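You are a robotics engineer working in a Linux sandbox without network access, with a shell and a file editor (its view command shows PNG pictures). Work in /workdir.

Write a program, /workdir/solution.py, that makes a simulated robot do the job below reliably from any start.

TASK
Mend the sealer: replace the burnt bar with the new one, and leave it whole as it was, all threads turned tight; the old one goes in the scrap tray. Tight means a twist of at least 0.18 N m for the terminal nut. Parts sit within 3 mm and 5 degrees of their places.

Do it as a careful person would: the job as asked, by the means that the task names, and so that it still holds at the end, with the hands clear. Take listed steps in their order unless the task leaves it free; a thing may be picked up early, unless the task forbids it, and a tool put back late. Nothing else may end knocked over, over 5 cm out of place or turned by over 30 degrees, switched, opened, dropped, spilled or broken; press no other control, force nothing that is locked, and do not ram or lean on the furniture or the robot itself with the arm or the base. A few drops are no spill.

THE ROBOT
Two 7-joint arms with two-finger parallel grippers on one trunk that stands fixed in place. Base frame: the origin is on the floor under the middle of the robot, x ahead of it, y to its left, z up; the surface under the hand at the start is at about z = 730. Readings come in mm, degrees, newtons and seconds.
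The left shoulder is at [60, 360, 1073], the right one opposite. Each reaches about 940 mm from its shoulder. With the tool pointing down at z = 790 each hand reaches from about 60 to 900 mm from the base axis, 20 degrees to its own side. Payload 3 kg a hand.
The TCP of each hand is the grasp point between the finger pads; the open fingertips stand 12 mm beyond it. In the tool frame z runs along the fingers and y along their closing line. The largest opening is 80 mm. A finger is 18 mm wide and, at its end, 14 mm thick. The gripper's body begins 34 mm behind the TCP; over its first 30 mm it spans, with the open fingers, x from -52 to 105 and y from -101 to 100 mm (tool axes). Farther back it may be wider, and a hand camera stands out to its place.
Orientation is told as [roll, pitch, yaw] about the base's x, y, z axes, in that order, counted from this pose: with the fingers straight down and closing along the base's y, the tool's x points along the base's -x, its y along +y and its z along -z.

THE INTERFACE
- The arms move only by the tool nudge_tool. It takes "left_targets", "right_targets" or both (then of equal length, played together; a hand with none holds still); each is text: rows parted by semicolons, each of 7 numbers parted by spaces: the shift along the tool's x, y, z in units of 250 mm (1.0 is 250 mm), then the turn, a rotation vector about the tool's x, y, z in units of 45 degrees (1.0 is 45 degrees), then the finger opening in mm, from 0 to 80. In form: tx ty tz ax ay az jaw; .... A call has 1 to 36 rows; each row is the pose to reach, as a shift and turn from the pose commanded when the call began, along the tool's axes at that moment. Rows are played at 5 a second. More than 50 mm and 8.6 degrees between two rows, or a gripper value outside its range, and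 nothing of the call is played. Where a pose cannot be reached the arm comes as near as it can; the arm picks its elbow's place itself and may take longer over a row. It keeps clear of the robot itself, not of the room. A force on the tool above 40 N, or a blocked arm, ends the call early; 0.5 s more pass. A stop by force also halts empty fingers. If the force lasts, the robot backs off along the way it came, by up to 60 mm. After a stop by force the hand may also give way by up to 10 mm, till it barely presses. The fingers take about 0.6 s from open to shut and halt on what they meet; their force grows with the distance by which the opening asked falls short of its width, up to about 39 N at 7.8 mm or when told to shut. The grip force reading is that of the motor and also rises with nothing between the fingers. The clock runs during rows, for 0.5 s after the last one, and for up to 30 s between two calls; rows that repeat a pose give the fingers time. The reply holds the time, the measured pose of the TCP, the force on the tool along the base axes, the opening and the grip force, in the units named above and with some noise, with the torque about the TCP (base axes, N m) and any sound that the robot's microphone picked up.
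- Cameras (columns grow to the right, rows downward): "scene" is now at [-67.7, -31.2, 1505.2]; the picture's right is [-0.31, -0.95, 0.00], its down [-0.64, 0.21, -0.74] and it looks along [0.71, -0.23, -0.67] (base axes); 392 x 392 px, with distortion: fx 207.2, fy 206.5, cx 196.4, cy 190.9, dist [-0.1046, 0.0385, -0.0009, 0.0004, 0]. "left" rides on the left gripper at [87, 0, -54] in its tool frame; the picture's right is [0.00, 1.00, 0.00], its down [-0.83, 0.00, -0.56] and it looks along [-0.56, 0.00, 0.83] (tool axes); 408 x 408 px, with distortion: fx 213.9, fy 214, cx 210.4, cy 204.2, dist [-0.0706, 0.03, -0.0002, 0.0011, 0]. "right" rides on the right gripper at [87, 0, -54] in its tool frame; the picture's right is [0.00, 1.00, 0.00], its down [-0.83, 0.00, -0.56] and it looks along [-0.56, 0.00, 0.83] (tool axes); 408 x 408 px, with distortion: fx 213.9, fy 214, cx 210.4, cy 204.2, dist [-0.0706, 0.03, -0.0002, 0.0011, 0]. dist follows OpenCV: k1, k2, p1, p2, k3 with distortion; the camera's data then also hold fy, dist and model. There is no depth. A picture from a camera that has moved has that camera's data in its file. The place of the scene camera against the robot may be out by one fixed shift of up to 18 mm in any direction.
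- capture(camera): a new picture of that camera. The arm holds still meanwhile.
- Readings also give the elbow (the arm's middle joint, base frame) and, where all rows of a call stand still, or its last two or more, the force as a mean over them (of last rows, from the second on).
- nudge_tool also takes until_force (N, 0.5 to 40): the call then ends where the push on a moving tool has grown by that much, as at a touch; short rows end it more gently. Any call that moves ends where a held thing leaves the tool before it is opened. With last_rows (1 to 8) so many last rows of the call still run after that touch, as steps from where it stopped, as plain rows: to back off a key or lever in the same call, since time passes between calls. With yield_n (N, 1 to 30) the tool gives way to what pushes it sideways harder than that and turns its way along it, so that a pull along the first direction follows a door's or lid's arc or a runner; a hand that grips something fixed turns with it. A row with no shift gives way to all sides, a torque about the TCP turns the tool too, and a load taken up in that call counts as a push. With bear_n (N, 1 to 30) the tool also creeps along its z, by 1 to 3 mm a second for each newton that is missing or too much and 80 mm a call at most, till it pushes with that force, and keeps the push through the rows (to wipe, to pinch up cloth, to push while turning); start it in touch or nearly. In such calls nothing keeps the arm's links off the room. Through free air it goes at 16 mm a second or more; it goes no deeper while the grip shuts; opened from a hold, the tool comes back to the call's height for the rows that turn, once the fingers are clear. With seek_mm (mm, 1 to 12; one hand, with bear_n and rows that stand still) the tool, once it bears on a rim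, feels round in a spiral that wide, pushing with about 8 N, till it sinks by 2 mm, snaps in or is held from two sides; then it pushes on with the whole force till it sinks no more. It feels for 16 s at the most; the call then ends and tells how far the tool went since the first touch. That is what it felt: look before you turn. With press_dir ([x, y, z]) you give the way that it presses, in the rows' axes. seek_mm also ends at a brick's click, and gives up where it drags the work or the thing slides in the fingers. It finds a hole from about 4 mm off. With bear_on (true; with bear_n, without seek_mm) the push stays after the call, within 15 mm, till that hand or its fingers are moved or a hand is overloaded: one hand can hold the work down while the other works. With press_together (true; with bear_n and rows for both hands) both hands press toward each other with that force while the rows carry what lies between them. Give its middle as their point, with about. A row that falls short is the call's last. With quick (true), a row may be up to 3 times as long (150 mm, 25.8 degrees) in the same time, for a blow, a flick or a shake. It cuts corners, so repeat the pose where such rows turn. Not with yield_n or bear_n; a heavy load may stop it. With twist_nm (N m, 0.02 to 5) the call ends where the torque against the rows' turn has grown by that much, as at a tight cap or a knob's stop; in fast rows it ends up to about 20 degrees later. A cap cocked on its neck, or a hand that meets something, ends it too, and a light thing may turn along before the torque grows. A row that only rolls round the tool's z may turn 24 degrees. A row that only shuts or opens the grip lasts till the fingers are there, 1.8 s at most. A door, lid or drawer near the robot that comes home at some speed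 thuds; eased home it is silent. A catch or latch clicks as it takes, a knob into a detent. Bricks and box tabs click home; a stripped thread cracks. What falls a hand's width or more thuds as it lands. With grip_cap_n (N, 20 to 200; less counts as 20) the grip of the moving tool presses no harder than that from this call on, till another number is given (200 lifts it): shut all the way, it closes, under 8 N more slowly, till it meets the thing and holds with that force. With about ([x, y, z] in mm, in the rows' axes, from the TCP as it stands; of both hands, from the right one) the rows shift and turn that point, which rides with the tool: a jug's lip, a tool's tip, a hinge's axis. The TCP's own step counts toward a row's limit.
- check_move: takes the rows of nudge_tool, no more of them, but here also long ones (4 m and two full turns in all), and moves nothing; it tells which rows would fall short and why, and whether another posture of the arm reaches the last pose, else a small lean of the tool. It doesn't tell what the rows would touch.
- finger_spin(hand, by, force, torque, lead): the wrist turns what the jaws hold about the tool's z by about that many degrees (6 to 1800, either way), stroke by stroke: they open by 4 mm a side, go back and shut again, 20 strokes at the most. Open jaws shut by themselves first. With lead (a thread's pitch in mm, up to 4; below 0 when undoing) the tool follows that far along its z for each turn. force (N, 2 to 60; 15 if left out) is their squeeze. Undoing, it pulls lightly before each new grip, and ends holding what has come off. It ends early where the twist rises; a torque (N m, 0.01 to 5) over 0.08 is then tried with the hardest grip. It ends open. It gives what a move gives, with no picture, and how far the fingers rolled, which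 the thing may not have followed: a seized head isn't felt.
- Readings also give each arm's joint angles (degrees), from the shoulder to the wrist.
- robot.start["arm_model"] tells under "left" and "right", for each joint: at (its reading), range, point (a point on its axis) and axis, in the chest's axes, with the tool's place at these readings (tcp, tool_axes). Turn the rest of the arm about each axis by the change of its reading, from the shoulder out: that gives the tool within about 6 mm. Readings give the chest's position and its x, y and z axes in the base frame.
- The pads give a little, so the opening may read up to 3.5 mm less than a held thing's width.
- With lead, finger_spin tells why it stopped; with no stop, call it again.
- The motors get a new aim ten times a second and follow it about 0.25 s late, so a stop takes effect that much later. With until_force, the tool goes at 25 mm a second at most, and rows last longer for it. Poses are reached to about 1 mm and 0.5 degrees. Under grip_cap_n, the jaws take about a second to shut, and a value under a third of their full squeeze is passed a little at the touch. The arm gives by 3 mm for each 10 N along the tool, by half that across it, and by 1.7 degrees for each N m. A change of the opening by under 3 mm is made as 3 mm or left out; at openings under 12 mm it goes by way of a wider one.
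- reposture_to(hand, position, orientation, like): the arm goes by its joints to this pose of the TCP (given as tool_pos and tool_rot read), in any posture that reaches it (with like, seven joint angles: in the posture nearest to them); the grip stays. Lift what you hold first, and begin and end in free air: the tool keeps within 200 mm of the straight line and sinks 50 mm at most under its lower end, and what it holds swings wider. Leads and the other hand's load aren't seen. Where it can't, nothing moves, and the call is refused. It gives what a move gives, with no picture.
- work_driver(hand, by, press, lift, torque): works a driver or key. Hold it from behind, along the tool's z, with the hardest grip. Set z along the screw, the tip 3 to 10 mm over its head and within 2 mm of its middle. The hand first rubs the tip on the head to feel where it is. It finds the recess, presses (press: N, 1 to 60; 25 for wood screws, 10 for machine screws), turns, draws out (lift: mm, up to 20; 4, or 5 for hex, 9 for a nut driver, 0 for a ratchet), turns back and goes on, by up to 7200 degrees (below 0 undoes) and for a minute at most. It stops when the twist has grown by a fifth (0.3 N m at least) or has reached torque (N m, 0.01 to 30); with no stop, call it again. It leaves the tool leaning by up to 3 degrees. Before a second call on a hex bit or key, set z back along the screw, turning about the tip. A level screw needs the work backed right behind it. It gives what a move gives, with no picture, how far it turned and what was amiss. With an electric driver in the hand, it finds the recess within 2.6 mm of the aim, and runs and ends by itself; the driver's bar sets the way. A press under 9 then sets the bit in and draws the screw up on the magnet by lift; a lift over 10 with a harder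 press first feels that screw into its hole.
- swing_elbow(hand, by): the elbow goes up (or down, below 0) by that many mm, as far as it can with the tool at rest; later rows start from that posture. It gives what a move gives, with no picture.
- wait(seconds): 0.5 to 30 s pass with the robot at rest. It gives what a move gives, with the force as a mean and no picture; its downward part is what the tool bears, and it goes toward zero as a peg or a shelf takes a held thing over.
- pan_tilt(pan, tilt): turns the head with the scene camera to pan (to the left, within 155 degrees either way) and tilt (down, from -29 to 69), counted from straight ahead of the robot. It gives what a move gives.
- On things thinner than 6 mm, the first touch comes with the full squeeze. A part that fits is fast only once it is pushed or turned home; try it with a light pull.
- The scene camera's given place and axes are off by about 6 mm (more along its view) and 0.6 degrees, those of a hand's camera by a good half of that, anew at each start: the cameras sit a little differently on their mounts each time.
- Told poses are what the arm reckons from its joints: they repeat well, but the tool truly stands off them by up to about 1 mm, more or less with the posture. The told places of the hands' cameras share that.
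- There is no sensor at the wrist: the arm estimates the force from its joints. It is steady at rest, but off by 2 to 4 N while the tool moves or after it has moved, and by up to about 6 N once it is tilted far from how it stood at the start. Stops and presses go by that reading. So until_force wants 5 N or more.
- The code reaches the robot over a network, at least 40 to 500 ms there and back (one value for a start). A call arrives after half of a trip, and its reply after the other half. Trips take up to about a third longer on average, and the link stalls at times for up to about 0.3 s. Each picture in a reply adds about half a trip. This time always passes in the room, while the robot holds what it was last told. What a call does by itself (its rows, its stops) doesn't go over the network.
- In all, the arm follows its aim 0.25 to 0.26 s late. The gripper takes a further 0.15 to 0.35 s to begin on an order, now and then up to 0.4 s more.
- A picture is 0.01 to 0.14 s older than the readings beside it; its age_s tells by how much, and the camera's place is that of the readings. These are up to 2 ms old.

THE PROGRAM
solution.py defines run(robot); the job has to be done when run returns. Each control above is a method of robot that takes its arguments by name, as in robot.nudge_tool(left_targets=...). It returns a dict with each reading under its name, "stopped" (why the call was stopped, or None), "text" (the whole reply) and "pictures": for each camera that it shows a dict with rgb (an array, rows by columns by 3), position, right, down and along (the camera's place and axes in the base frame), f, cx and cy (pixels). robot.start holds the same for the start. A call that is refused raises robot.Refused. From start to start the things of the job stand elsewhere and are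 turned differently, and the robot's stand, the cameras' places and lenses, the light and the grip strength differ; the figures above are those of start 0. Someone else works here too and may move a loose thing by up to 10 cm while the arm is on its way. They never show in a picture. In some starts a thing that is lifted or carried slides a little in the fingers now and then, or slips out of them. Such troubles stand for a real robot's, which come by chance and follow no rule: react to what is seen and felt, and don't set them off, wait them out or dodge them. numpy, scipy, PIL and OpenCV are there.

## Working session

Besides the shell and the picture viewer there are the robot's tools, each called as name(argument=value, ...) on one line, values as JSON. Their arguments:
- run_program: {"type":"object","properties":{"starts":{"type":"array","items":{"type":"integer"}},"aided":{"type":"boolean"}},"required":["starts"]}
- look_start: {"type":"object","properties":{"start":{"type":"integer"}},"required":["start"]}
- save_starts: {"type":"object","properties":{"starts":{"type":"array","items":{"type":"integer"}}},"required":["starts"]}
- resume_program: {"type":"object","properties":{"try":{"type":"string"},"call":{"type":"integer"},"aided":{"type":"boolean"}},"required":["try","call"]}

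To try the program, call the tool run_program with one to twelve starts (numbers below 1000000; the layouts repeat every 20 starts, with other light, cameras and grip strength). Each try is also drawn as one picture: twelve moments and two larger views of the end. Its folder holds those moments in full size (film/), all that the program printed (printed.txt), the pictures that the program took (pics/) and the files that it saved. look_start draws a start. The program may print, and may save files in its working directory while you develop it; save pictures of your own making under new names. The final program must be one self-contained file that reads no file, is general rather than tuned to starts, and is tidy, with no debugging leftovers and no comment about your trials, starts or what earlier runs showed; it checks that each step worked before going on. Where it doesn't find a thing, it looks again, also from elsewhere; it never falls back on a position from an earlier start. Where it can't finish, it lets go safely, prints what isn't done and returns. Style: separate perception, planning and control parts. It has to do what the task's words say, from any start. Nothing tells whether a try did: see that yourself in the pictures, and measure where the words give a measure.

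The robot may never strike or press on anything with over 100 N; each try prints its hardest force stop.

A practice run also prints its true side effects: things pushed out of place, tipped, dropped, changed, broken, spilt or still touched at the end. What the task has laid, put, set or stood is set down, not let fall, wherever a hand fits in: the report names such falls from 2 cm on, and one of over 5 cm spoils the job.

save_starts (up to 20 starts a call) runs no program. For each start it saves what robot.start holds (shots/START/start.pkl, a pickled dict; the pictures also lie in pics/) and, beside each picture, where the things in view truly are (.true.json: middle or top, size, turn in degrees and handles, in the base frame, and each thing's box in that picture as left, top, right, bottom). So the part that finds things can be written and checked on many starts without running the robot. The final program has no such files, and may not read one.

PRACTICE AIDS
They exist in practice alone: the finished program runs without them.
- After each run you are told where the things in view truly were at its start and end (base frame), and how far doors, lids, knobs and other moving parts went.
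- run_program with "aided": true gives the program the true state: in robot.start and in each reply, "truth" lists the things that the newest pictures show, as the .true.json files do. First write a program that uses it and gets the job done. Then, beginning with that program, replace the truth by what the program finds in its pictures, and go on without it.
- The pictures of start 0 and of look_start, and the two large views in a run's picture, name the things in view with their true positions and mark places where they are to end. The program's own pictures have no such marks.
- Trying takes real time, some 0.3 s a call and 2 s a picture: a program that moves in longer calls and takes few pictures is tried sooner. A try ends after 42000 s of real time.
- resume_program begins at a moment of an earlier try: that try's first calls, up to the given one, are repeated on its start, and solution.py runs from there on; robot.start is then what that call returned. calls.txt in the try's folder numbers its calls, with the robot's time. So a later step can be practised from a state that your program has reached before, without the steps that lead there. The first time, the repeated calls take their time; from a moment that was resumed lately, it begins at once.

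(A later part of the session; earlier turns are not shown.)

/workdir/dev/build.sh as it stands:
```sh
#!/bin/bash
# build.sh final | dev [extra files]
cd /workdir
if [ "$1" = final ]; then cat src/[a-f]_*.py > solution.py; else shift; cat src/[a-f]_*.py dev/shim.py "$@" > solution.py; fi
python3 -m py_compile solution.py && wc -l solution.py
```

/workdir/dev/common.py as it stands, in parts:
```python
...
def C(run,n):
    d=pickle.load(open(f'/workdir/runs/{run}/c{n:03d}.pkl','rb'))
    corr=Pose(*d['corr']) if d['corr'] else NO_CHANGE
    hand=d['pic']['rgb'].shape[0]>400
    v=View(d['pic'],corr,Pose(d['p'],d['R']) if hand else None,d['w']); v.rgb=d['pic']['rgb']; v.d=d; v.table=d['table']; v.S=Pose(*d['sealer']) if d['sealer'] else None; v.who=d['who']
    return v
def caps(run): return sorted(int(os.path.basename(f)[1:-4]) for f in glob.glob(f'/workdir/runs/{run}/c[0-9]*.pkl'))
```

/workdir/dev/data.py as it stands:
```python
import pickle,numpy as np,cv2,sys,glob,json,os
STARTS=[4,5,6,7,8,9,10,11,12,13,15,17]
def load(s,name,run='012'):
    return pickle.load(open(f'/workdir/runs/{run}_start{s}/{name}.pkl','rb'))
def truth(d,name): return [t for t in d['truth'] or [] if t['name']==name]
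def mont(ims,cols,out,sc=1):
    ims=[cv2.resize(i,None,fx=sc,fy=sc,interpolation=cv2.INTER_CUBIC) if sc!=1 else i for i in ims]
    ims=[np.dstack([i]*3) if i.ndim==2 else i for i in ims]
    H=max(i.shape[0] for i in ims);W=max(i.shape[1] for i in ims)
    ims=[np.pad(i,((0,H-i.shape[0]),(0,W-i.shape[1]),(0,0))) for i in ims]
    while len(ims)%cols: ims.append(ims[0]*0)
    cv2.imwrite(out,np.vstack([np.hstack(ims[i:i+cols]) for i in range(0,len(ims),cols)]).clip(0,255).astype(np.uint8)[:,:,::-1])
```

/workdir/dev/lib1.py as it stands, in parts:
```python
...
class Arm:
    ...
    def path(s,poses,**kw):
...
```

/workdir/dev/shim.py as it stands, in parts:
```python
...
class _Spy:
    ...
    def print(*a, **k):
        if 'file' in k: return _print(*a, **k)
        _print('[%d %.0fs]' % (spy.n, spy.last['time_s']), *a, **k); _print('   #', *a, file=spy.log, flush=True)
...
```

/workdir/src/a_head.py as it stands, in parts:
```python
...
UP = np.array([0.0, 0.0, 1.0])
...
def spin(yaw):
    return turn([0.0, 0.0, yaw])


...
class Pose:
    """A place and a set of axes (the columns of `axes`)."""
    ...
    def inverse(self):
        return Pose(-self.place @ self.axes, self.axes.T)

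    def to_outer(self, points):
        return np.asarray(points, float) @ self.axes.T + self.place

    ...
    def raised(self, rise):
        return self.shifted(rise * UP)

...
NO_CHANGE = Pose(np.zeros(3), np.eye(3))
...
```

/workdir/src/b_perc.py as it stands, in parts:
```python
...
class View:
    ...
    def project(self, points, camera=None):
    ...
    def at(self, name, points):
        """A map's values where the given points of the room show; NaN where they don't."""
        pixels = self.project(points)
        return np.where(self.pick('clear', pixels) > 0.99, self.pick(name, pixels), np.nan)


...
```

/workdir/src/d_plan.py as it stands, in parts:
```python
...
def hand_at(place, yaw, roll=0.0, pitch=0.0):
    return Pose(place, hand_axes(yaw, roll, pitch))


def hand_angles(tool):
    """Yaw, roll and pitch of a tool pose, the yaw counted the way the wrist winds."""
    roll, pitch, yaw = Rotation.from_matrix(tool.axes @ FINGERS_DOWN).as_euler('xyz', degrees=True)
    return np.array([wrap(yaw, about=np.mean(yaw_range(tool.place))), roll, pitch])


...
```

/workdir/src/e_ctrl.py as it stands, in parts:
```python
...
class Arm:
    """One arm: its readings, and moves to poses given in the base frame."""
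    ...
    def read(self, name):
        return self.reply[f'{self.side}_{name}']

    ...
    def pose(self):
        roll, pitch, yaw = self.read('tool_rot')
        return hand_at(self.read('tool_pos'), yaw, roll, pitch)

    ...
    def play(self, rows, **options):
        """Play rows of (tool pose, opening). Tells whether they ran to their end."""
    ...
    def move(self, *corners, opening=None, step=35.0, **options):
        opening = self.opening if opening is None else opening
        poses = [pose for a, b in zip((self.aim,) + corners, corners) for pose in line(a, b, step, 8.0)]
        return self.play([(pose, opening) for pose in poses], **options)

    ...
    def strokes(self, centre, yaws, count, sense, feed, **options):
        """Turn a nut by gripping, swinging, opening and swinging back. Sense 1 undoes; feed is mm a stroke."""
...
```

View /workdir/v/a.png

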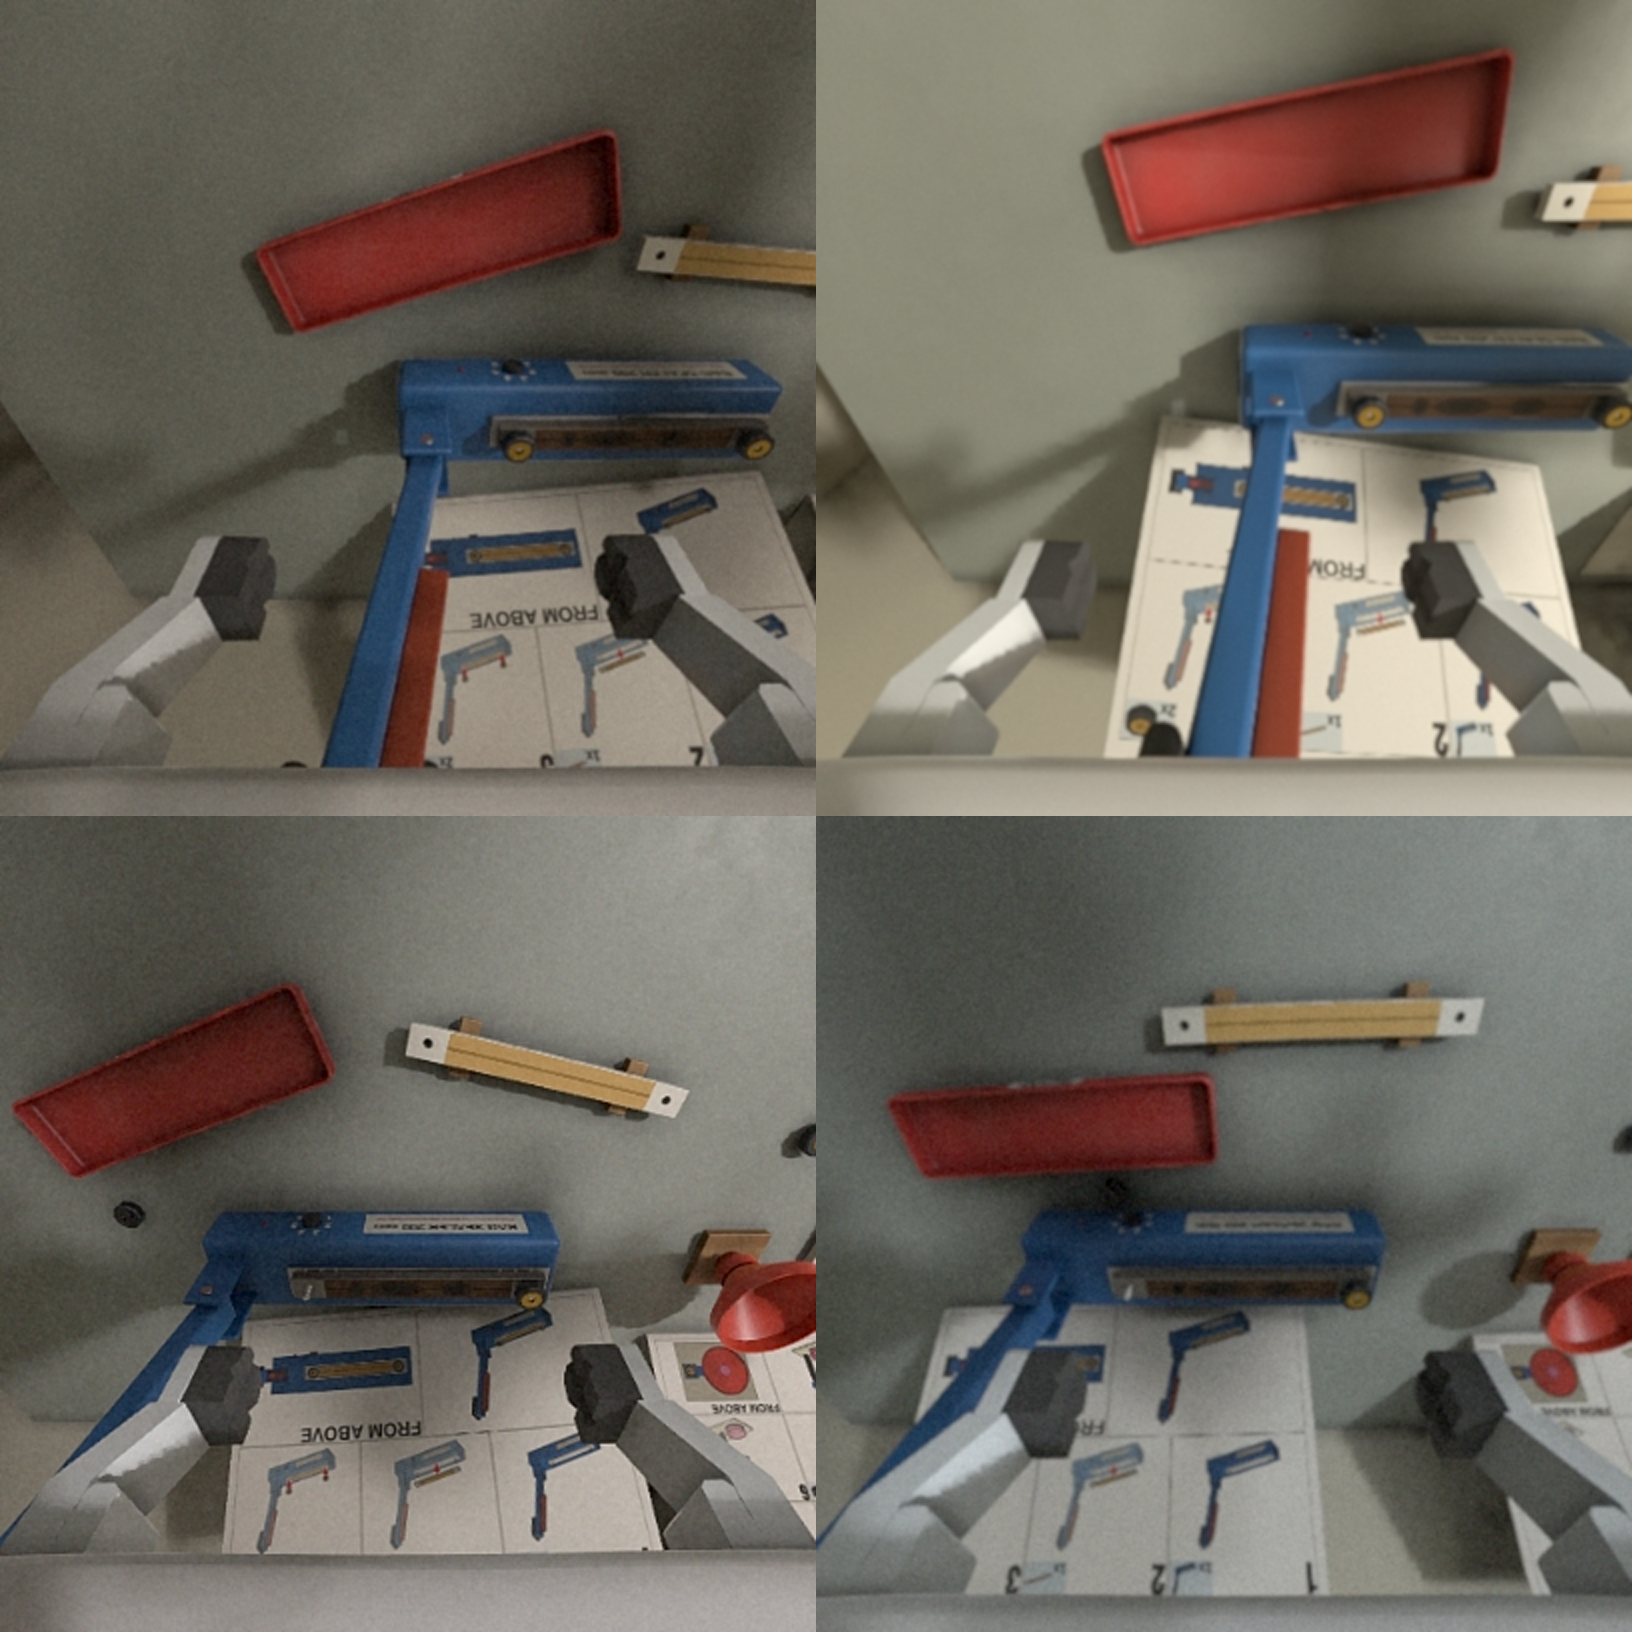

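```bash
cd /workdir && grep -l "finger_spin" runs/*/calls.txt; grep -l "seek_mm" runs/*/calls.txt; for f in $(grep -l "finger_spin" runs/*/calls.txt | head -3); do echo $f; grep finger_spin $f | head -4 | cut -c1-200; grep -i "spin\|rolled" $(dirname $f)/printed.txt | head -8 | cut -c1-330; done; grep -h "peck\|  sealer\|calibrated 9" runs/014_start0/trace.txt runs/015_start3/trace.txt | grep "#" | cut -c1-130; grep -n "tighten\|screw_down" runs/015_start1/trace.txt | sed -n '14,28p' | cut -c1-220
```

```text
runs/003_start0/calls.txt
runs/004_start0/calls.txt
runs/005_start0/calls.txt
runs/006_start0/calls.txt
runs/003_start0/calls.txt
10 45.6 s finger_spin
13 83.3 s finger_spin
16 120.5 s finger_spin
19 157.7 s finger_spin
spin t 45.6 p [687.7, -45.0, 820.7] r [0.0, 0.5, 89.2] F [-0.2, -0.5, 0.3] T [0.04, -0.05, -0.02] w 41.1 0.0 stop None pics []
    X ['fingers rolled: -360.0', 'strokes: 4']
spin t 83.3 p [687.8, -45.4, 821.7] r [0.0, 0.6, 89.8] F [0.7, -0.3, 0.8] T [0.01, 0.31, -0.06] w 41.1 0.1 stop None pics []
    X ['fingers rolled: -360.0', 'strokes: 4']
spin t 120.5 p [687.7, -44.6, 822.7] r [0.1, 1.0, 90.4] F [-0.7, -1.4, 0.4] T [0.2, -0.02, 0.13] w 41.1 0.0 stop None pics []
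    X ['fingers rolled: -360.0', 'strokes: 4']
spin t 157.7 p [687.6, -45.0, 823.1] r [0.3, 1.3, 90.6] F [0.1, 0.4, 0.2] T [-0.18, 0.17, 0.05] w 41.1 0.1 stop None pics []
    X ['fingers rolled: -360.0', 'strokes: 4']
runs/004_start0/calls.txt
10 45.6 s finger_spin
13 83.3 s finger_spin
16 120.5 s finger_spin
19 157.7 s finger_spin
runs/005_start0/calls.txt
10 45.6 s finger_spin
13 83.3 s finger_spin
16 120.5 s finger_spin
19 157.7 s finger_spin
   #   calibrated 9 1.0 200.61 [ 2.9 -1.3  0.3] [ 687.97 -145.12  794.4 ] 90.03
   #   sealer [-0.25  0.69  0.  ] 0.1 [ 687.72 -144.43  794.4 ] 0.81
   #   sealer [-0.08 -0.64  0.  ] -0.16 [ 687.64 -145.07  794.4 ] 0.82
   #   sealer [0.07 0.24 0.  ] 0.13 [ 687.72 -144.83  794.4 ] 0.73
   #   peck 0 0 [ 0.15 -0.07  1.7 ] [ 0.05 -0.27 -0.4 ] [0.3, 0.2, 2.6]
   #   peck 0 0 [ 0.05 -0.27  2.1 ] [ 0.05 -0.37 -0.4 ] [-0.4, 1.0, 0.3]
   #   peck 1 0 [ 0.95 -0.07  2.1 ] [ 0.85 -0.37  0.6 ] [-0.4, -1.2, 0.1]
   #   peck -1 0 [-1.15 -0.17  2.2 ] [-1.15 -0.17 -5.7 ] [-0.9, 0.1, 1.9]
   #   sealer [-0.37  0.22  0.  ] 0.04 [ 687.35 -144.61  794.4 ] 0.8
   #   peck 0 0 [-0.    0.08  1.87] [-0.45 -0.33 -5.13] [0.0, 1.4, 0.5]
   #   calibrated 9 0.98 199.74 [-3.5 -0.2 -1.2] [ 637.21 -243.69  794.1 ] 90.03
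   #   sealer [-0.41 -0.38  0.  ] 0.16 [ 636.8  -244.07  794.1 ] 0.77
   #   sealer [ 0.04 -0.31  0.  ] -0.03 [ 636.83 -244.38  794.1 ] 0.8
   #   sealer [0.2  1.75 0.  ] -0.04 [ 637.03 -242.63  794.1 ] 0.57
   #   peck 0 0 [ 0.01 -0.1   2.43] [-0.19 -0.2   0.23] [-0.5, 1.1, 2.0]
   #   peck 0 0 [ 0.01 -0.2   2.43] [-0.29 -0.1   0.03] [-0.5, 2.0, 0.0]
   #   peck 1 0 [ 1.11 -0.    1.93] [ 0.91 -0.2   0.53] [-1.7, 1.4, 0.4]
   #   peck -1 0 [-1.19  0.1   1.33] [-0.49 -0.3  -0.07] [0.4, 0.8, 1.3]
   #   peck 0 1 [0.01 0.9  1.93] [0.01 0.3  0.23] [-0.7, -0.2, 0.8]
   #   peck 0 -1 [-0.1  -0.8   1.83] [-0.69 -1.4  -5.97] [-0.4, 1.8, 1.8]
   #   sealer [-0.41 -1.15  0.  ] 0.03 [ 636.62 -243.78  794.1 ] 0.46
   #   peck 0 0 [0.19 0.19 1.15] [-0.09  0.16 -5.85] [0.4, 2.9, 1.9]
174:   #   tighten True 119.9 0.02 0.04 27.3
175:146 466.7 nudge strokes<tighten<screw_down  [687.2, -45.2, 819.6] [0.3, -0.1, 60.1] F [1.0, 2.4, 0.4] T -0.05 w 26.9  
176:147 474.6 nudge tighten<screw_down {'twist_nm': 0.36} [687.2, -44.9, 819.4] [-0.1, 0.0, -59.3] F [0.0, 1.1, -0.7] T -0.17 w 26.9 stopped in row 25 (right hand): the torque grew by the amount asked 
177:   #   tighten False 119.3 -0.05 -0.12 26.9
178:148 478.3 nudge strokes<tighten<screw_down  [687.4, -44.8, 819.4] [0.0, 0.0, 60.3] F [-0.2, -0.6, 0.9] T 0.1 w 26.2  
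179:149 479.9 nudge tighten<screw_down {'twist_nm': 0.36} [687.4, -44.8, 819.5] [0.0, 0.0, 49.4] F [-1.2, 0.5, 1.5] T 0.09 w 26.2 stopped in row 3 (right hand): the torque grew by the amount asked 
180:   #   tighten False 10.6 0.1 -0.01 26.2
181:150 481.6 nudge strokes<tighten<screw_down  [687.2, -44.3, 819.7] [0.0, 0.0, 60.1] F [-1.9, 0.4, 1.9] T 0.05 w 26.2  
182:151 483.1 nudge tighten<screw_down {'twist_nm': 0.36} [687.0, -44.7, 819.6] [0.0, 0.0, 48.2] F [-0.4, 1.1, 0.8] T -0.24 w 26.2 stopped in row 4 (right hand): the torque grew by the amount asked 
183:   #   tighten False 11.8 0.05 -0.29 26.2
184:152 485.6 nudge strokes<tighten<screw_down  [686.6, -45.6, 820.0] [-0.1, 0.0, 60.7] F [-0.1, 1.5, -0.6] T 0.07 w 26.9  
185:153 487.1 nudge tighten<screw_down {'twist_nm': 0.36} [686.9, -45.1, 819.8] [0.0, 0.0, 46.8] F [-1.5, 0.6, 0.8] T -0.17 w 26.2 stopped in row 5 (right hand): the torque grew by the amount asked 
186:   #   tighten False 13.2 0.07 -0.24 26.2
187:154 487.1 captu look<nut_height<screw_down {'camera': 'right'} [686.9, -45.1, 819.8] [0.0, 0.0, 46.8] F [-1.5, 0.6, 0.8] T -0.17 w 26.2  
189:155 488.7 nudge set_opening<screw_down  [686.9, -45.1, 819.8] [0.0, 0.0, 47.6] F [-0.3, 0.3, -0.4] T 0.05 w 44.1  
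```

```bash
cd /workdir && grep -n "" runs/015_start1/calls.txt | sed -n '1,3p;146,152p' && cat > /tmp/x_tq.py <<'E'

def _experiment(robot):
    arm = Arm(robot, 'right')
    def nut(r):
        t = [t for t in r.get('truth') or [] if t['name'] == 'terminal nut' and abs(t['centre'][1] + 45) < 8 and t['centre'][0] > 660]
        return t and (t[0]['yaw'], t[0]['centre'][2])
    c = arm.pose.place.copy()
    print('start', c, hand_angles(arm.pose), nut(robot.capture(camera='right')))
    def sweep(y0, y1, step):
        out = []
        for y in np.arange(y0 + step, y1 + step / 2, step):
            arm.play([(hand_at(c, y), 0.0)])
            arm.aim = hand_at(c, y)
            r = arm.reply
            snd = [l for l in r['text'].split('\n') if 'heard' in l]
            out.append('%.0f/%.1f:%.2f:%s%s' % (y, hand_angles(arm.pose)[0] - y, arm.read('ft_torque')[2], nut(r) and nut(r)[0], snd or ''))
        print(' '.join(out), 'w', arm.width)
    y = hand_angles(arm.pose)[0]
    arm.strokes(c, (-60, 60), 1, -1, 0.0) if False else None
    arm.move(hand_at(c, -20), opening=0.0)
    sweep(-20, -60, -4)
    arm.strokes(c, (60, 60), 1, -1, 0.0)
    sweep(60, 20, -2)
    sweep(20, 50, 2)
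E
dev/build.sh dev /tmp/x_tq.py
```

```text
1:1 2.6 s nudge_tool
2:2 2.8 s capture
3:3 5.3 s nudge_tool
146:146 466.7 s nudge_tool
147:147 474.6 s nudge_tool
148:148 478.3 s nudge_tool
149:149 479.9 s nudge_tool
150:150 481.6 s nudge_tool
151:151 483.1 s nudge_tool
152:152 485.6 s nudge_tool
1123 solution.py
```

resume_program(try="015_start1", call=146, aided=true)

```text
start 1: the program ran to its end; ended at 515 s after 48 calls; force stops 0; side effects: sealer nut0 is still touched; picture: runs/016_start1/film.png
truly, at the start (base frame, mm): new bar middle [595.0, -58.0, 747.0], turned -92.0 degrees; terminal nut middle [688.0, -45.0, 811.0], turned -90.0 degrees; terminal nut middle [688.0, -245.0, 811.0], turned -90.0 degrees; burnt bar middle [688.0, -145.0, 799.0], turned -90.0 degrees; sealer scrap top [497.0, -307.0, 734.0], turned -95.0 degrees; sealer press arm middle [688.0, -348.0, 987.0], turned to 100.0 degrees (shut 0.0, open 100.0); filling funnel middle [708.0, 190.0, 782.0], turned -90.0 degrees; funnel rest middle [708.0, 190.0, 745.0], turned -90.0 degrees; scrap tray middle [497.0, -307.0, 741.0], turned -95.0 degrees; thumb nut middle [568.0, 220.0, 737.0], turned -90.0 degrees; filling stand base middle [688.0, 350.0, 819.0], turned -90.0 degrees; bar rest middle [595.0, -58.0, 736.0], turned -92.0 degrees; ring arm middle [553.0, 347.0, 738.0], turned 0.0 degrees; filling stand leaflet middle [927.0, 350.0, 863.0], turned -90.0 degrees; bag sealer middle [685.0, -181.0, 788.0], turned -90.0 degrees; sealer leaflet middle [895.0, -121.0, 863.0], turned -97.0 degrees
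truly, at the end (base frame, mm): new bar middle [688.0, -146.0, 799.0], turned -90.0 degrees; terminal nut middle [688.0, -45.0, 811.0], turned 11.0 degrees; terminal nut middle [517.0, -114.0, 737.0], turned 73.0 degrees; burnt bar middle [496.0, -306.0, 739.0], turned -95.0 degrees; sealer scrap top [497.0, -307.0, 734.0], turned -95.0 degrees; bar rest middle [595.0, -58.0, 736.0], turned -92.0 degrees; bag sealer middle [685.0, -181.0, 788.0], turned -90.0 degrees; sealer leaflet middle [895.0, -121.0, 863.0], turned -97.0 degrees; filling funnel middle [708.0, 190.0, 782.0], turned -90.0 degrees; funnel rest middle [708.0, 190.0, 745.0], turned -90.0 degrees; thumb nut middle [568.0, 220.0, 737.0], turned -90.0 degrees; scrap tray middle [497.0, -307.0, 741.0], turned -95.0 degrees; sealer press arm middle [688.0, -348.0, 987.0], turned to 100.0 degrees (shut 0.0, open 100.0); ring arm middle [553.0, 347.0, 738.0], turned 0.0 degrees; spacer sleeve middle [633.0, 475.0, 797.0], turned -90.0 degrees; filling stand base middle [688.0, 350.0, 819.0], turned -90.0 degrees
truly, parts that move: sealer press arm turns from 0 (shut) to 100 (open) degrees: 100 at the start, 100 to 100 on the way, 100 at the end
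[1 467s] start [687.1 -45.2 819.6] [60.1  0.3 -0.1] (142.0, 812.0)
[12 479s] -24/0.0:0.15:57.0 -28/-0.2:0.09:53.0 -32/0.0:0.15:49.0 -36/0.2:0.07:46.0 -40/-0.1:0.12:41.0 -44/-0.1:0.08:37.0 -48/0.0:-0.04:33.0 -52/0.1:0.15:29.0 -56/0.5:0.30:26.0 -60/0.5:0.28:22.0 w 26.9
[33 501s] 58/0.7:0.26:21.0 56/0.6:0.26:20.0 54/0.7:0.41:18.0 52/0.8:0.27:16.0 50/0.7:0.30:14.0 48/0.6:0.07:13.0 46/0.7:0.40:11.0 44/1.1:0.35:10.0 42/1.0:0.53:8.0 40/1.0:0.65:6.0 38/0.9:0.72:5.0 36/1.0:0.67:3.0 34/1.1:0.78:2.0 32/1.0:0.69:1.0 30/0.9:0.64:1.0 28/0.8:0.65:1.0 26/0.7:0.50:0.0 24/0.8:0.54:0.0 22/0.8:0.38:0.0 20/0.6:0.31:0.0 w 27.3
[48 515s] 22/-0.6:-0.24:0.0 24/-0.4:0.06:0.0 26/-0.2:-0.02:0.0 28/-0.2:-0.07:0.0 30/0.0:-0.10:0.0 32/0.0:0.06:0.0 34/0.1:0.17:0.0 36/-0.5:-0.25:1.0 38/-0.9:-0.37:1.0 40/-0.9:-0.43:2.0 42/-0.5:-0.26:4.0 44/-0.7:-0.36:5.0 46/-0.4:-0.19:8.0 48/-0.7:-0.32:9.0 50/-0.4:-0.03:11.0 w 26.2
```

```bash
cd /workdir && tail -2 runs/015_start9/calls.txt runs/015_start5/calls.txt && cat > /tmp/x_look.py <<'E'

def _experiment(robot):
    arm = Arm(robot, 'right'); left = Arm(robot, 'left')
    r = robot.capture(camera='right')
    n = [t for t in r['truth'] if t['name'] == 'terminal nut' and t['centre'][2] < 760][0]; print(n)
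    c = np.array(n['centre'])
    for yaw, h in ((0, 70), (60, 70), (-45, 70)):
        arm.move(hand_at(c + h * UP + spin(yaw) @ [20, 0, 0] + 30 * UP, yaw), step=20); robot.capture(camera='right')
    arm.move(hand_at(c + 50 * UP, 0), step=10, until_force=8); robot.capture(camera='right')
    arm.move(arm.aim.raised(80), hand_at((420, -100, 860), 0), opening=40)
    left.move(hand_at((420, 200, 1050), -45, 0, -20), hand_at((420, 90, 980), -88, 0, -45))
    robot.capture(camera='left')
    arm.move(hand_at((420, -80, 860), 90))
    robot.capture(camera='left')
E
dev/build.sh dev /tmp/x_look.py
```

```text
1099 solution.pytail: option used in invalid context -- 2
cat: /tmp/x_look.py: No such file or directory
```

```bash
cd /workdir && tail -qn1 runs/015_start9/calls.txt runs/015_start5/calls.txt; cat > /tmp/x_look.py <<'E'

def _experiment(robot):
    arm = Arm(robot, 'right'); left = Arm(robot, 'left')
    r = robot.capture(camera='right')
    n = [t for t in r['truth'] if t['name'] == 'terminal nut' and t['centre'][2] < 760][0]; print(n)
    c = np.array(n['centre'])
    for yaw, h in ((0, 85), (30, 85), (-20, 85)):
        arm.move(hand_at(c + h * UP + spin(yaw) @ [-40, 0, 0] + 30 * UP, yaw), step=20); robot.capture(camera='right')
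    arm.move(hand_at(c + 45 * UP + [-35, 0, 0], 0), step=10, until_force=8); robot.capture(camera='right')
    arm.move(arm.aim.raised(80), hand_at((420, -100, 860), 0), opening=40)
    left.move(hand_at((420, 200, 1050), -45, 0, -20), hand_at((420, 110, 980), -88, 0, -45))
    robot.capture(camera='left')
    arm.move(hand_at((420, -90, 860), 90))
    robot.capture(camera='left')
E
dev/build.sh dev /tmp/x_look.py
```

```text
53 187.0 s capture
54 177.4 s capture
1113 solution.py
```

resume_program(try="015_start9", call=53, aided=true)

```text
start 9: the program ran to its end; ended at 211 s after 12 calls; force stops 1, the hardest at 40 N; side effects: none; picture: runs/017_start9/film.png
truly, at the start (base frame, mm): new bar middle [459.0, -40.0, 747.0], turned -102.0 degrees; terminal nut middle [638.0, -45.0, 811.0], turned -90.0 degrees; terminal nut middle [638.0, -245.0, 811.0], turned -90.0 degrees; burnt bar middle [638.0, -145.0, 799.0], turned -90.0 degrees; sealer scrap top [475.0, -350.0, 734.0], turned -71.0 degrees; sealer press arm middle [638.0, -348.0, 987.0], turned to 100.0 degrees (shut 0.0, open 100.0); scrap tray middle [475.0, -350.0, 741.0], turned -71.0 degrees; filling funnel middle [658.0, 190.0, 782.0], turned -90.0 degrees; thumb nut middle [518.0, 220.0, 737.0], turned -90.0 degrees; funnel rest middle [658.0, 190.0, 745.0], turned -90.0 degrees; bar rest middle [459.0, -40.0, 736.0], turned -102.0 degrees; bag sealer middle [635.0, -181.0, 788.0], turned -90.0 degrees; ring arm middle [503.0, 348.0, 738.0], turned 0.0 degrees; filling stand base middle [638.0, 350.0, 819.0], turned -90.0 degrees; sealer leaflet middle [825.0, -136.0, 863.0], turned -82.0 degrees
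truly, at the end (base frame, mm): new bar middle [459.0, -40.0, 747.0], turned -102.0 degrees; terminal nut middle [638.0, -45.0, 811.0], turned -90.0 degrees; terminal nut middle [602.0, -439.0, 737.0], turned -129.0 degrees; burnt bar middle [638.0, -145.0, 799.0], turned -90.0 degrees; sealer scrap top [474.0, -350.0, 734.0], turned -71.0 degrees; bar rest middle [459.0, -40.0, 736.0], turned -102.0 degrees; bag sealer middle [635.0, -181.0, 788.0], turned -90.0 degrees; scrap tray middle [474.0, -350.0, 741.0], turned -71.0 degrees; thumb nut middle [518.0, 220.0, 737.0], turned -90.0 degrees; filling funnel middle [658.0, 190.0, 782.0], turned -90.0 degrees; ring arm middle [503.0, 348.0, 738.0], turned 0.0 degrees; funnel rest middle [658.0, 190.0, 745.0], turned -90.0 degrees; filling stand base middle [638.0, 350.0, 819.0], turned -90.0 degrees; sealer leaflet middle [825.0, -136.0, 863.0], turned -82.0 degrees; spacer sleeve middle [583.0, 475.0, 797.0], turned -90.0 degrees
truly, parts that move: sealer press arm turns from 0 (shut) to 100 (open) degrees: 100 at the start, 100 to 100 on the way, 100 at the end
[1 187s] {'name': 'terminal nut', 'centre': [602.0, -439.0, 737.0], 'size': [28.0, 27.0, 15.0], 'yaw': -129.0, 'tilt': 180, 'foot_top_z': [730.0, 745.0]}
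n play
    self.reply = reply = self.robot.nudge_tool(**{f'{self.side}_targets': text}, **options)
                         ~~~~~~~~~~~~~~~~~~~~~^^^^^^^^^^^^^^^^^^^^^^^^^^^^^^^^^^^^^^^^^^^^^
  File "solution.py", line 1053, in call
    r = f(**kw)
           ~~~~~~~~~~~~^^
Refused: row 1 steps farther than a row can; nothing moved

n, another exception occurred:

Traceback (most recent call last):
  File "solution.py", line 1092, in run
    j.arm.holding = False
    ^^^^^
AttributeError: 'NoneType' object has no attribute 'arm'
```

resume_program(try="015_start5", call=54, aided=true)

```text
start 5: the program ran to its end; ended at 197 s after 12 calls; force stops 1, the hardest at 46 N; side effects: none; picture: runs/018_start5/film.png
truly, at the start (base frame, mm): new bar middle [477.0, -87.0, 747.0], turned -88.0 degrees; terminal nut middle [688.0, -45.0, 811.0], turned -90.0 degrees; terminal nut middle [688.0, -245.0, 811.0], turned -90.0 degrees; burnt bar middle [688.0, -145.0, 799.0], turned -90.0 degrees; sealer scrap top [561.0, -301.0, 734.0], turned -87.0 degrees; sealer press arm middle [688.0, -348.0, 987.0], turned to 100.0 degrees (shut 0.0, open 100.0); scrap tray middle [561.0, -301.0, 741.0], turned -87.0 degrees; filling funnel middle [708.0, 190.0, 782.0], turned -90.0 degrees; thumb nut middle [568.0, 220.0, 737.0], turned -90.0 degrees; funnel rest middle [708.0, 190.0, 745.0], turned -90.0 degrees; bag sealer middle [685.0, -181.0, 788.0], turned -90.0 degrees; bar rest middle [477.0, -87.0, 736.0], turned -88.0 degrees; filling stand base middle [688.0, 350.0, 819.0], turned -90.0 degrees; ring arm middle [553.0, 348.0, 738.0], turned 0.0 degrees; sealer leaflet middle [871.0, -281.0, 863.0], turned -87.0 degrees
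truly, at the end (base frame, mm): new bar middle [477.0, -87.0, 747.0], turned -88.0 degrees; terminal nut middle [688.0, -45.0, 811.0], turned -90.0 degrees; terminal nut middle [621.0, -260.0, 743.0], turned 50.0 degrees; burnt bar middle [688.0, -145.0, 799.0], turned -90.0 degrees; sealer scrap top [560.0, -301.0, 734.0], turned -87.0 degrees; bar rest middle [477.0, -87.0, 736.0], turned -88.0 degrees; scrap tray middle [560.0, -301.0, 741.0], turned -87.0 degrees; bag sealer middle [685.0, -181.0, 788.0], turned -90.0 degrees; thumb nut middle [568.0, 220.0, 737.0], turned -90.0 degrees; ring arm middle [553.0, 348.0, 738.0], turned 0.0 degrees; filling funnel middle [708.0, 190.0, 782.0], turned -90.0 degrees; funnel rest middle [708.0, 190.0, 745.0], turned -90.0 degrees; filling stand base middle [688.0, 350.0, 819.0], turned -90.0 degrees; spacer sleeve middle [633.0, 475.0, 797.0], turned -90.0 degrees
truly, parts that move: sealer press arm turns from 0 (shut) to 100 (open) degrees: 100 at the start, 100 to 100 on the way, 100 at the end
[1 177s] {'name': 'terminal nut', 'centre': [621.0, -260.0, 743.0], 'size': [28.0, 27.0, 15.0], 'yaw': 50.0, 'tilt': 90, 'foot_top_z': [726.0, 761.0]}
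n play
    self.reply = reply = self.robot.nudge_tool(**{f'{self.side}_targets': text}, **options)
                         ~~~~~~~~~~~~~~~~~~~~~^^^^^^^^^^^^^^^^^^^^^^^^^^^^^^^^^^^^^^^^^^^^^
  File "solution.py", line 1053, in call
    r = f(**kw)
           ~~~~~~~~~~~~^^
Refused: row 1 steps farther than a row can; nothing moved

n, another exception occurred:

Traceback (most recent call last):
  File "solution.py", line 1092, in run
    j.arm.holding = False
    ^^^^^
AttributeError: 'NoneType' object has no attribute 'arm'
```

```bash
cd /workdir && cat > /tmp/a5.py <<'E'
exec(open('/workdir/dev/common.py').read())
ims=[]
for run,c in (('017_start9',(602,-439,737)),('018_start5',(621,-260,743))):
    for n in caps(run)[1:]:
        v=C(run,n); p=v.project(np.array(c,float)).round().astype(int)
        im=np.pad(v.rgb,((50,50),(50,50),(0,0)))[p[1]+10:p[1]+90,p[0]+10:p[0]+90]
        ims.append(cv2.resize(255*(im/255.)**.55,None,fx=4,fy=4,interpolation=cv2.INTER_CUBIC))
mont(ims,4,'v/a.png')
E
python3 /tmp/a5.py
```

```text
(no output)
```

View /workdir/v/a.png

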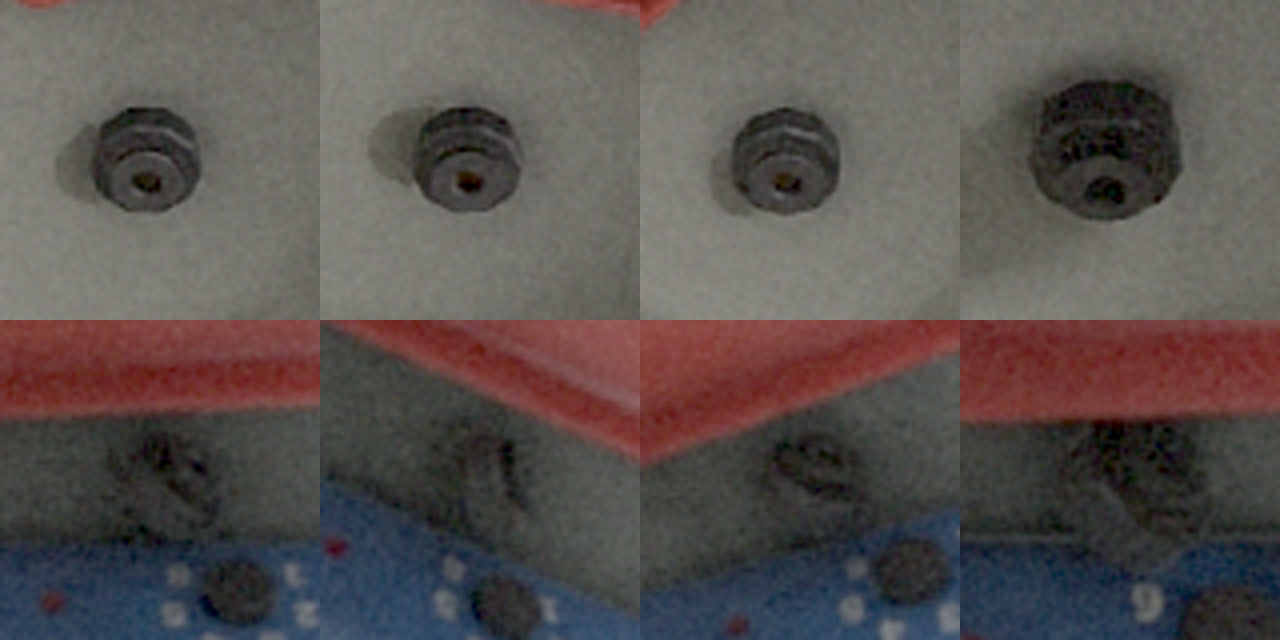

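```bash
cd /workdir && ls runs/012_start4/*.pkl | xargs -n1 basename | tr '\n' ' '; cat > /tmp/a6.py <<'E'
exec(open('/workdir/dev/common.py').read())
def T(v,n): return [t for t in v.d['truth'] if t['name']==n][0]
for run in sorted(glob.glob('runs/01[45]_*')):
    run=os.path.basename(run); v=C(run,4); w=C(run,caps(run)[10]); v.camera=w.camera@w.told.inverse()@NO_CHANGE if 0 else v.told@Pose(*w.d['corr'])
    med=np.median(v.maps['light'][v.maps['clear']>.5]); out=[]
    for name,dz,ys,xs in (('new bar',5,(-7,7),range(-75,76,10)),('burnt bar',5,(-7,0,7),range(-70,71,7)),('burnt bar',5,(-9,9),(-84,-82,82,84)),('bar rest',6,(-18,18),(-70,70))):
        t=T(v,name); f=Pose(np.array(t['centre'])+dz*UP,spin(t['yaw'])); P=f.to_outer([(x,y,0) for x in xs for y in ys])
        out.append(' '.join('%.2f/%.2f'%tuple(np.nanpercentile(v.at(m,P)-(med if m=='light' else 0),(20,80))) for m in ('yellow','red','light')))
    print(run[4:],' | '.join([out[0],out[1],out[3]]))
ims=[]
for run in ('014_start0','015_start1','015_start3','015_start13'):
    L=[n for n in caps(run) if 'lift_old_bar' in C(run,n).who or 'lay_in_tray' in C(run,n).who]
    for n in L: ims.append(255*(C(run,n).rgb/255.)**.8)
mont(ims,4,'v/a.png')
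E
python3 /tmp/a6.py 2>&1 | grep -v Warn
```

```text
b0.pkl b1.pkl c01.pkl c03.pkl c05.pkl c11.pkl c13.pkl c15.pkl scene.pkl survey.pkl v1.pkl v2.pkl v3.pkl v4.pkl v5.pkl v6.pkl v7.pkl start0 0.45/0.48 0.26/0.27 0.22/0.33 | 0.03/0.26 0.15/0.28 -1.37/-1.07 | 0.27/0.31 0.26/0.27 -0.20/0.04
start1 0.45/0.51 0.26/0.27 0.04/0.10 | 0.03/0.26 0.13/0.29 -1.40/-1.02 | 0.34/0.39 0.24/0.28 -0.51/-0.17
start13 0.37/0.43 0.22/0.27 0.13/0.45 | 0.12/0.22 0.21/0.28 -1.21/-0.94 | 0.20/0.23 0.23/0.26 -0.45/-0.12
Traceback (most recent call last):
  File "/tmp/a6.py", line 7, in <module>
    t=T(v,name); f=Pose(np.array(t['centre'])+dz*UP,spin(t['yaw'])); P=f.to_outer([(x,y,0) for x in xs for y in ys])
  File "/tmp/a6.py", line 2, in T
    def T(v,n): return [t for t in v.d['truth'] if t['name']==n][0]
                       ~~~~~~~~~~~~~~~~~~~~~~~~~~~~~~~~~~~~~~~~~^^^
IndexError: list index out of range
```

View /workdir/v/a.png

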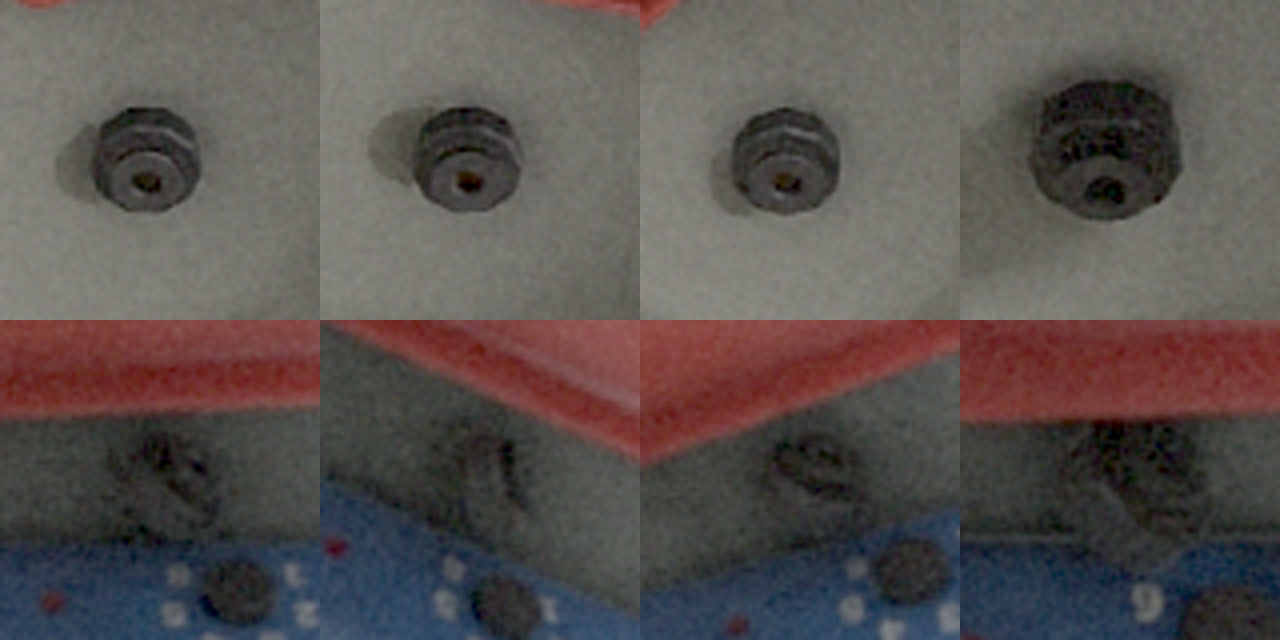

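```bash
cd /workdir && cat > /tmp/a6.py <<'E'
exec(open('/workdir/dev/common.py').read())
ims=[]
for run in ('014_start0','015_start3','015_start13'):
    L=[n for n in caps(run) if 'lift_old_bar' in C(run,n).who or 'lay_in_tray' in C(run,n).who]
    for n in L: ims.append(255*(C(run,n).rgb/255.)**.8)
mont(ims,3,'v/a.png')
E
python3 /tmp/a6.py 2>&1 | grep -v Warn
```

```text
(no output)
```

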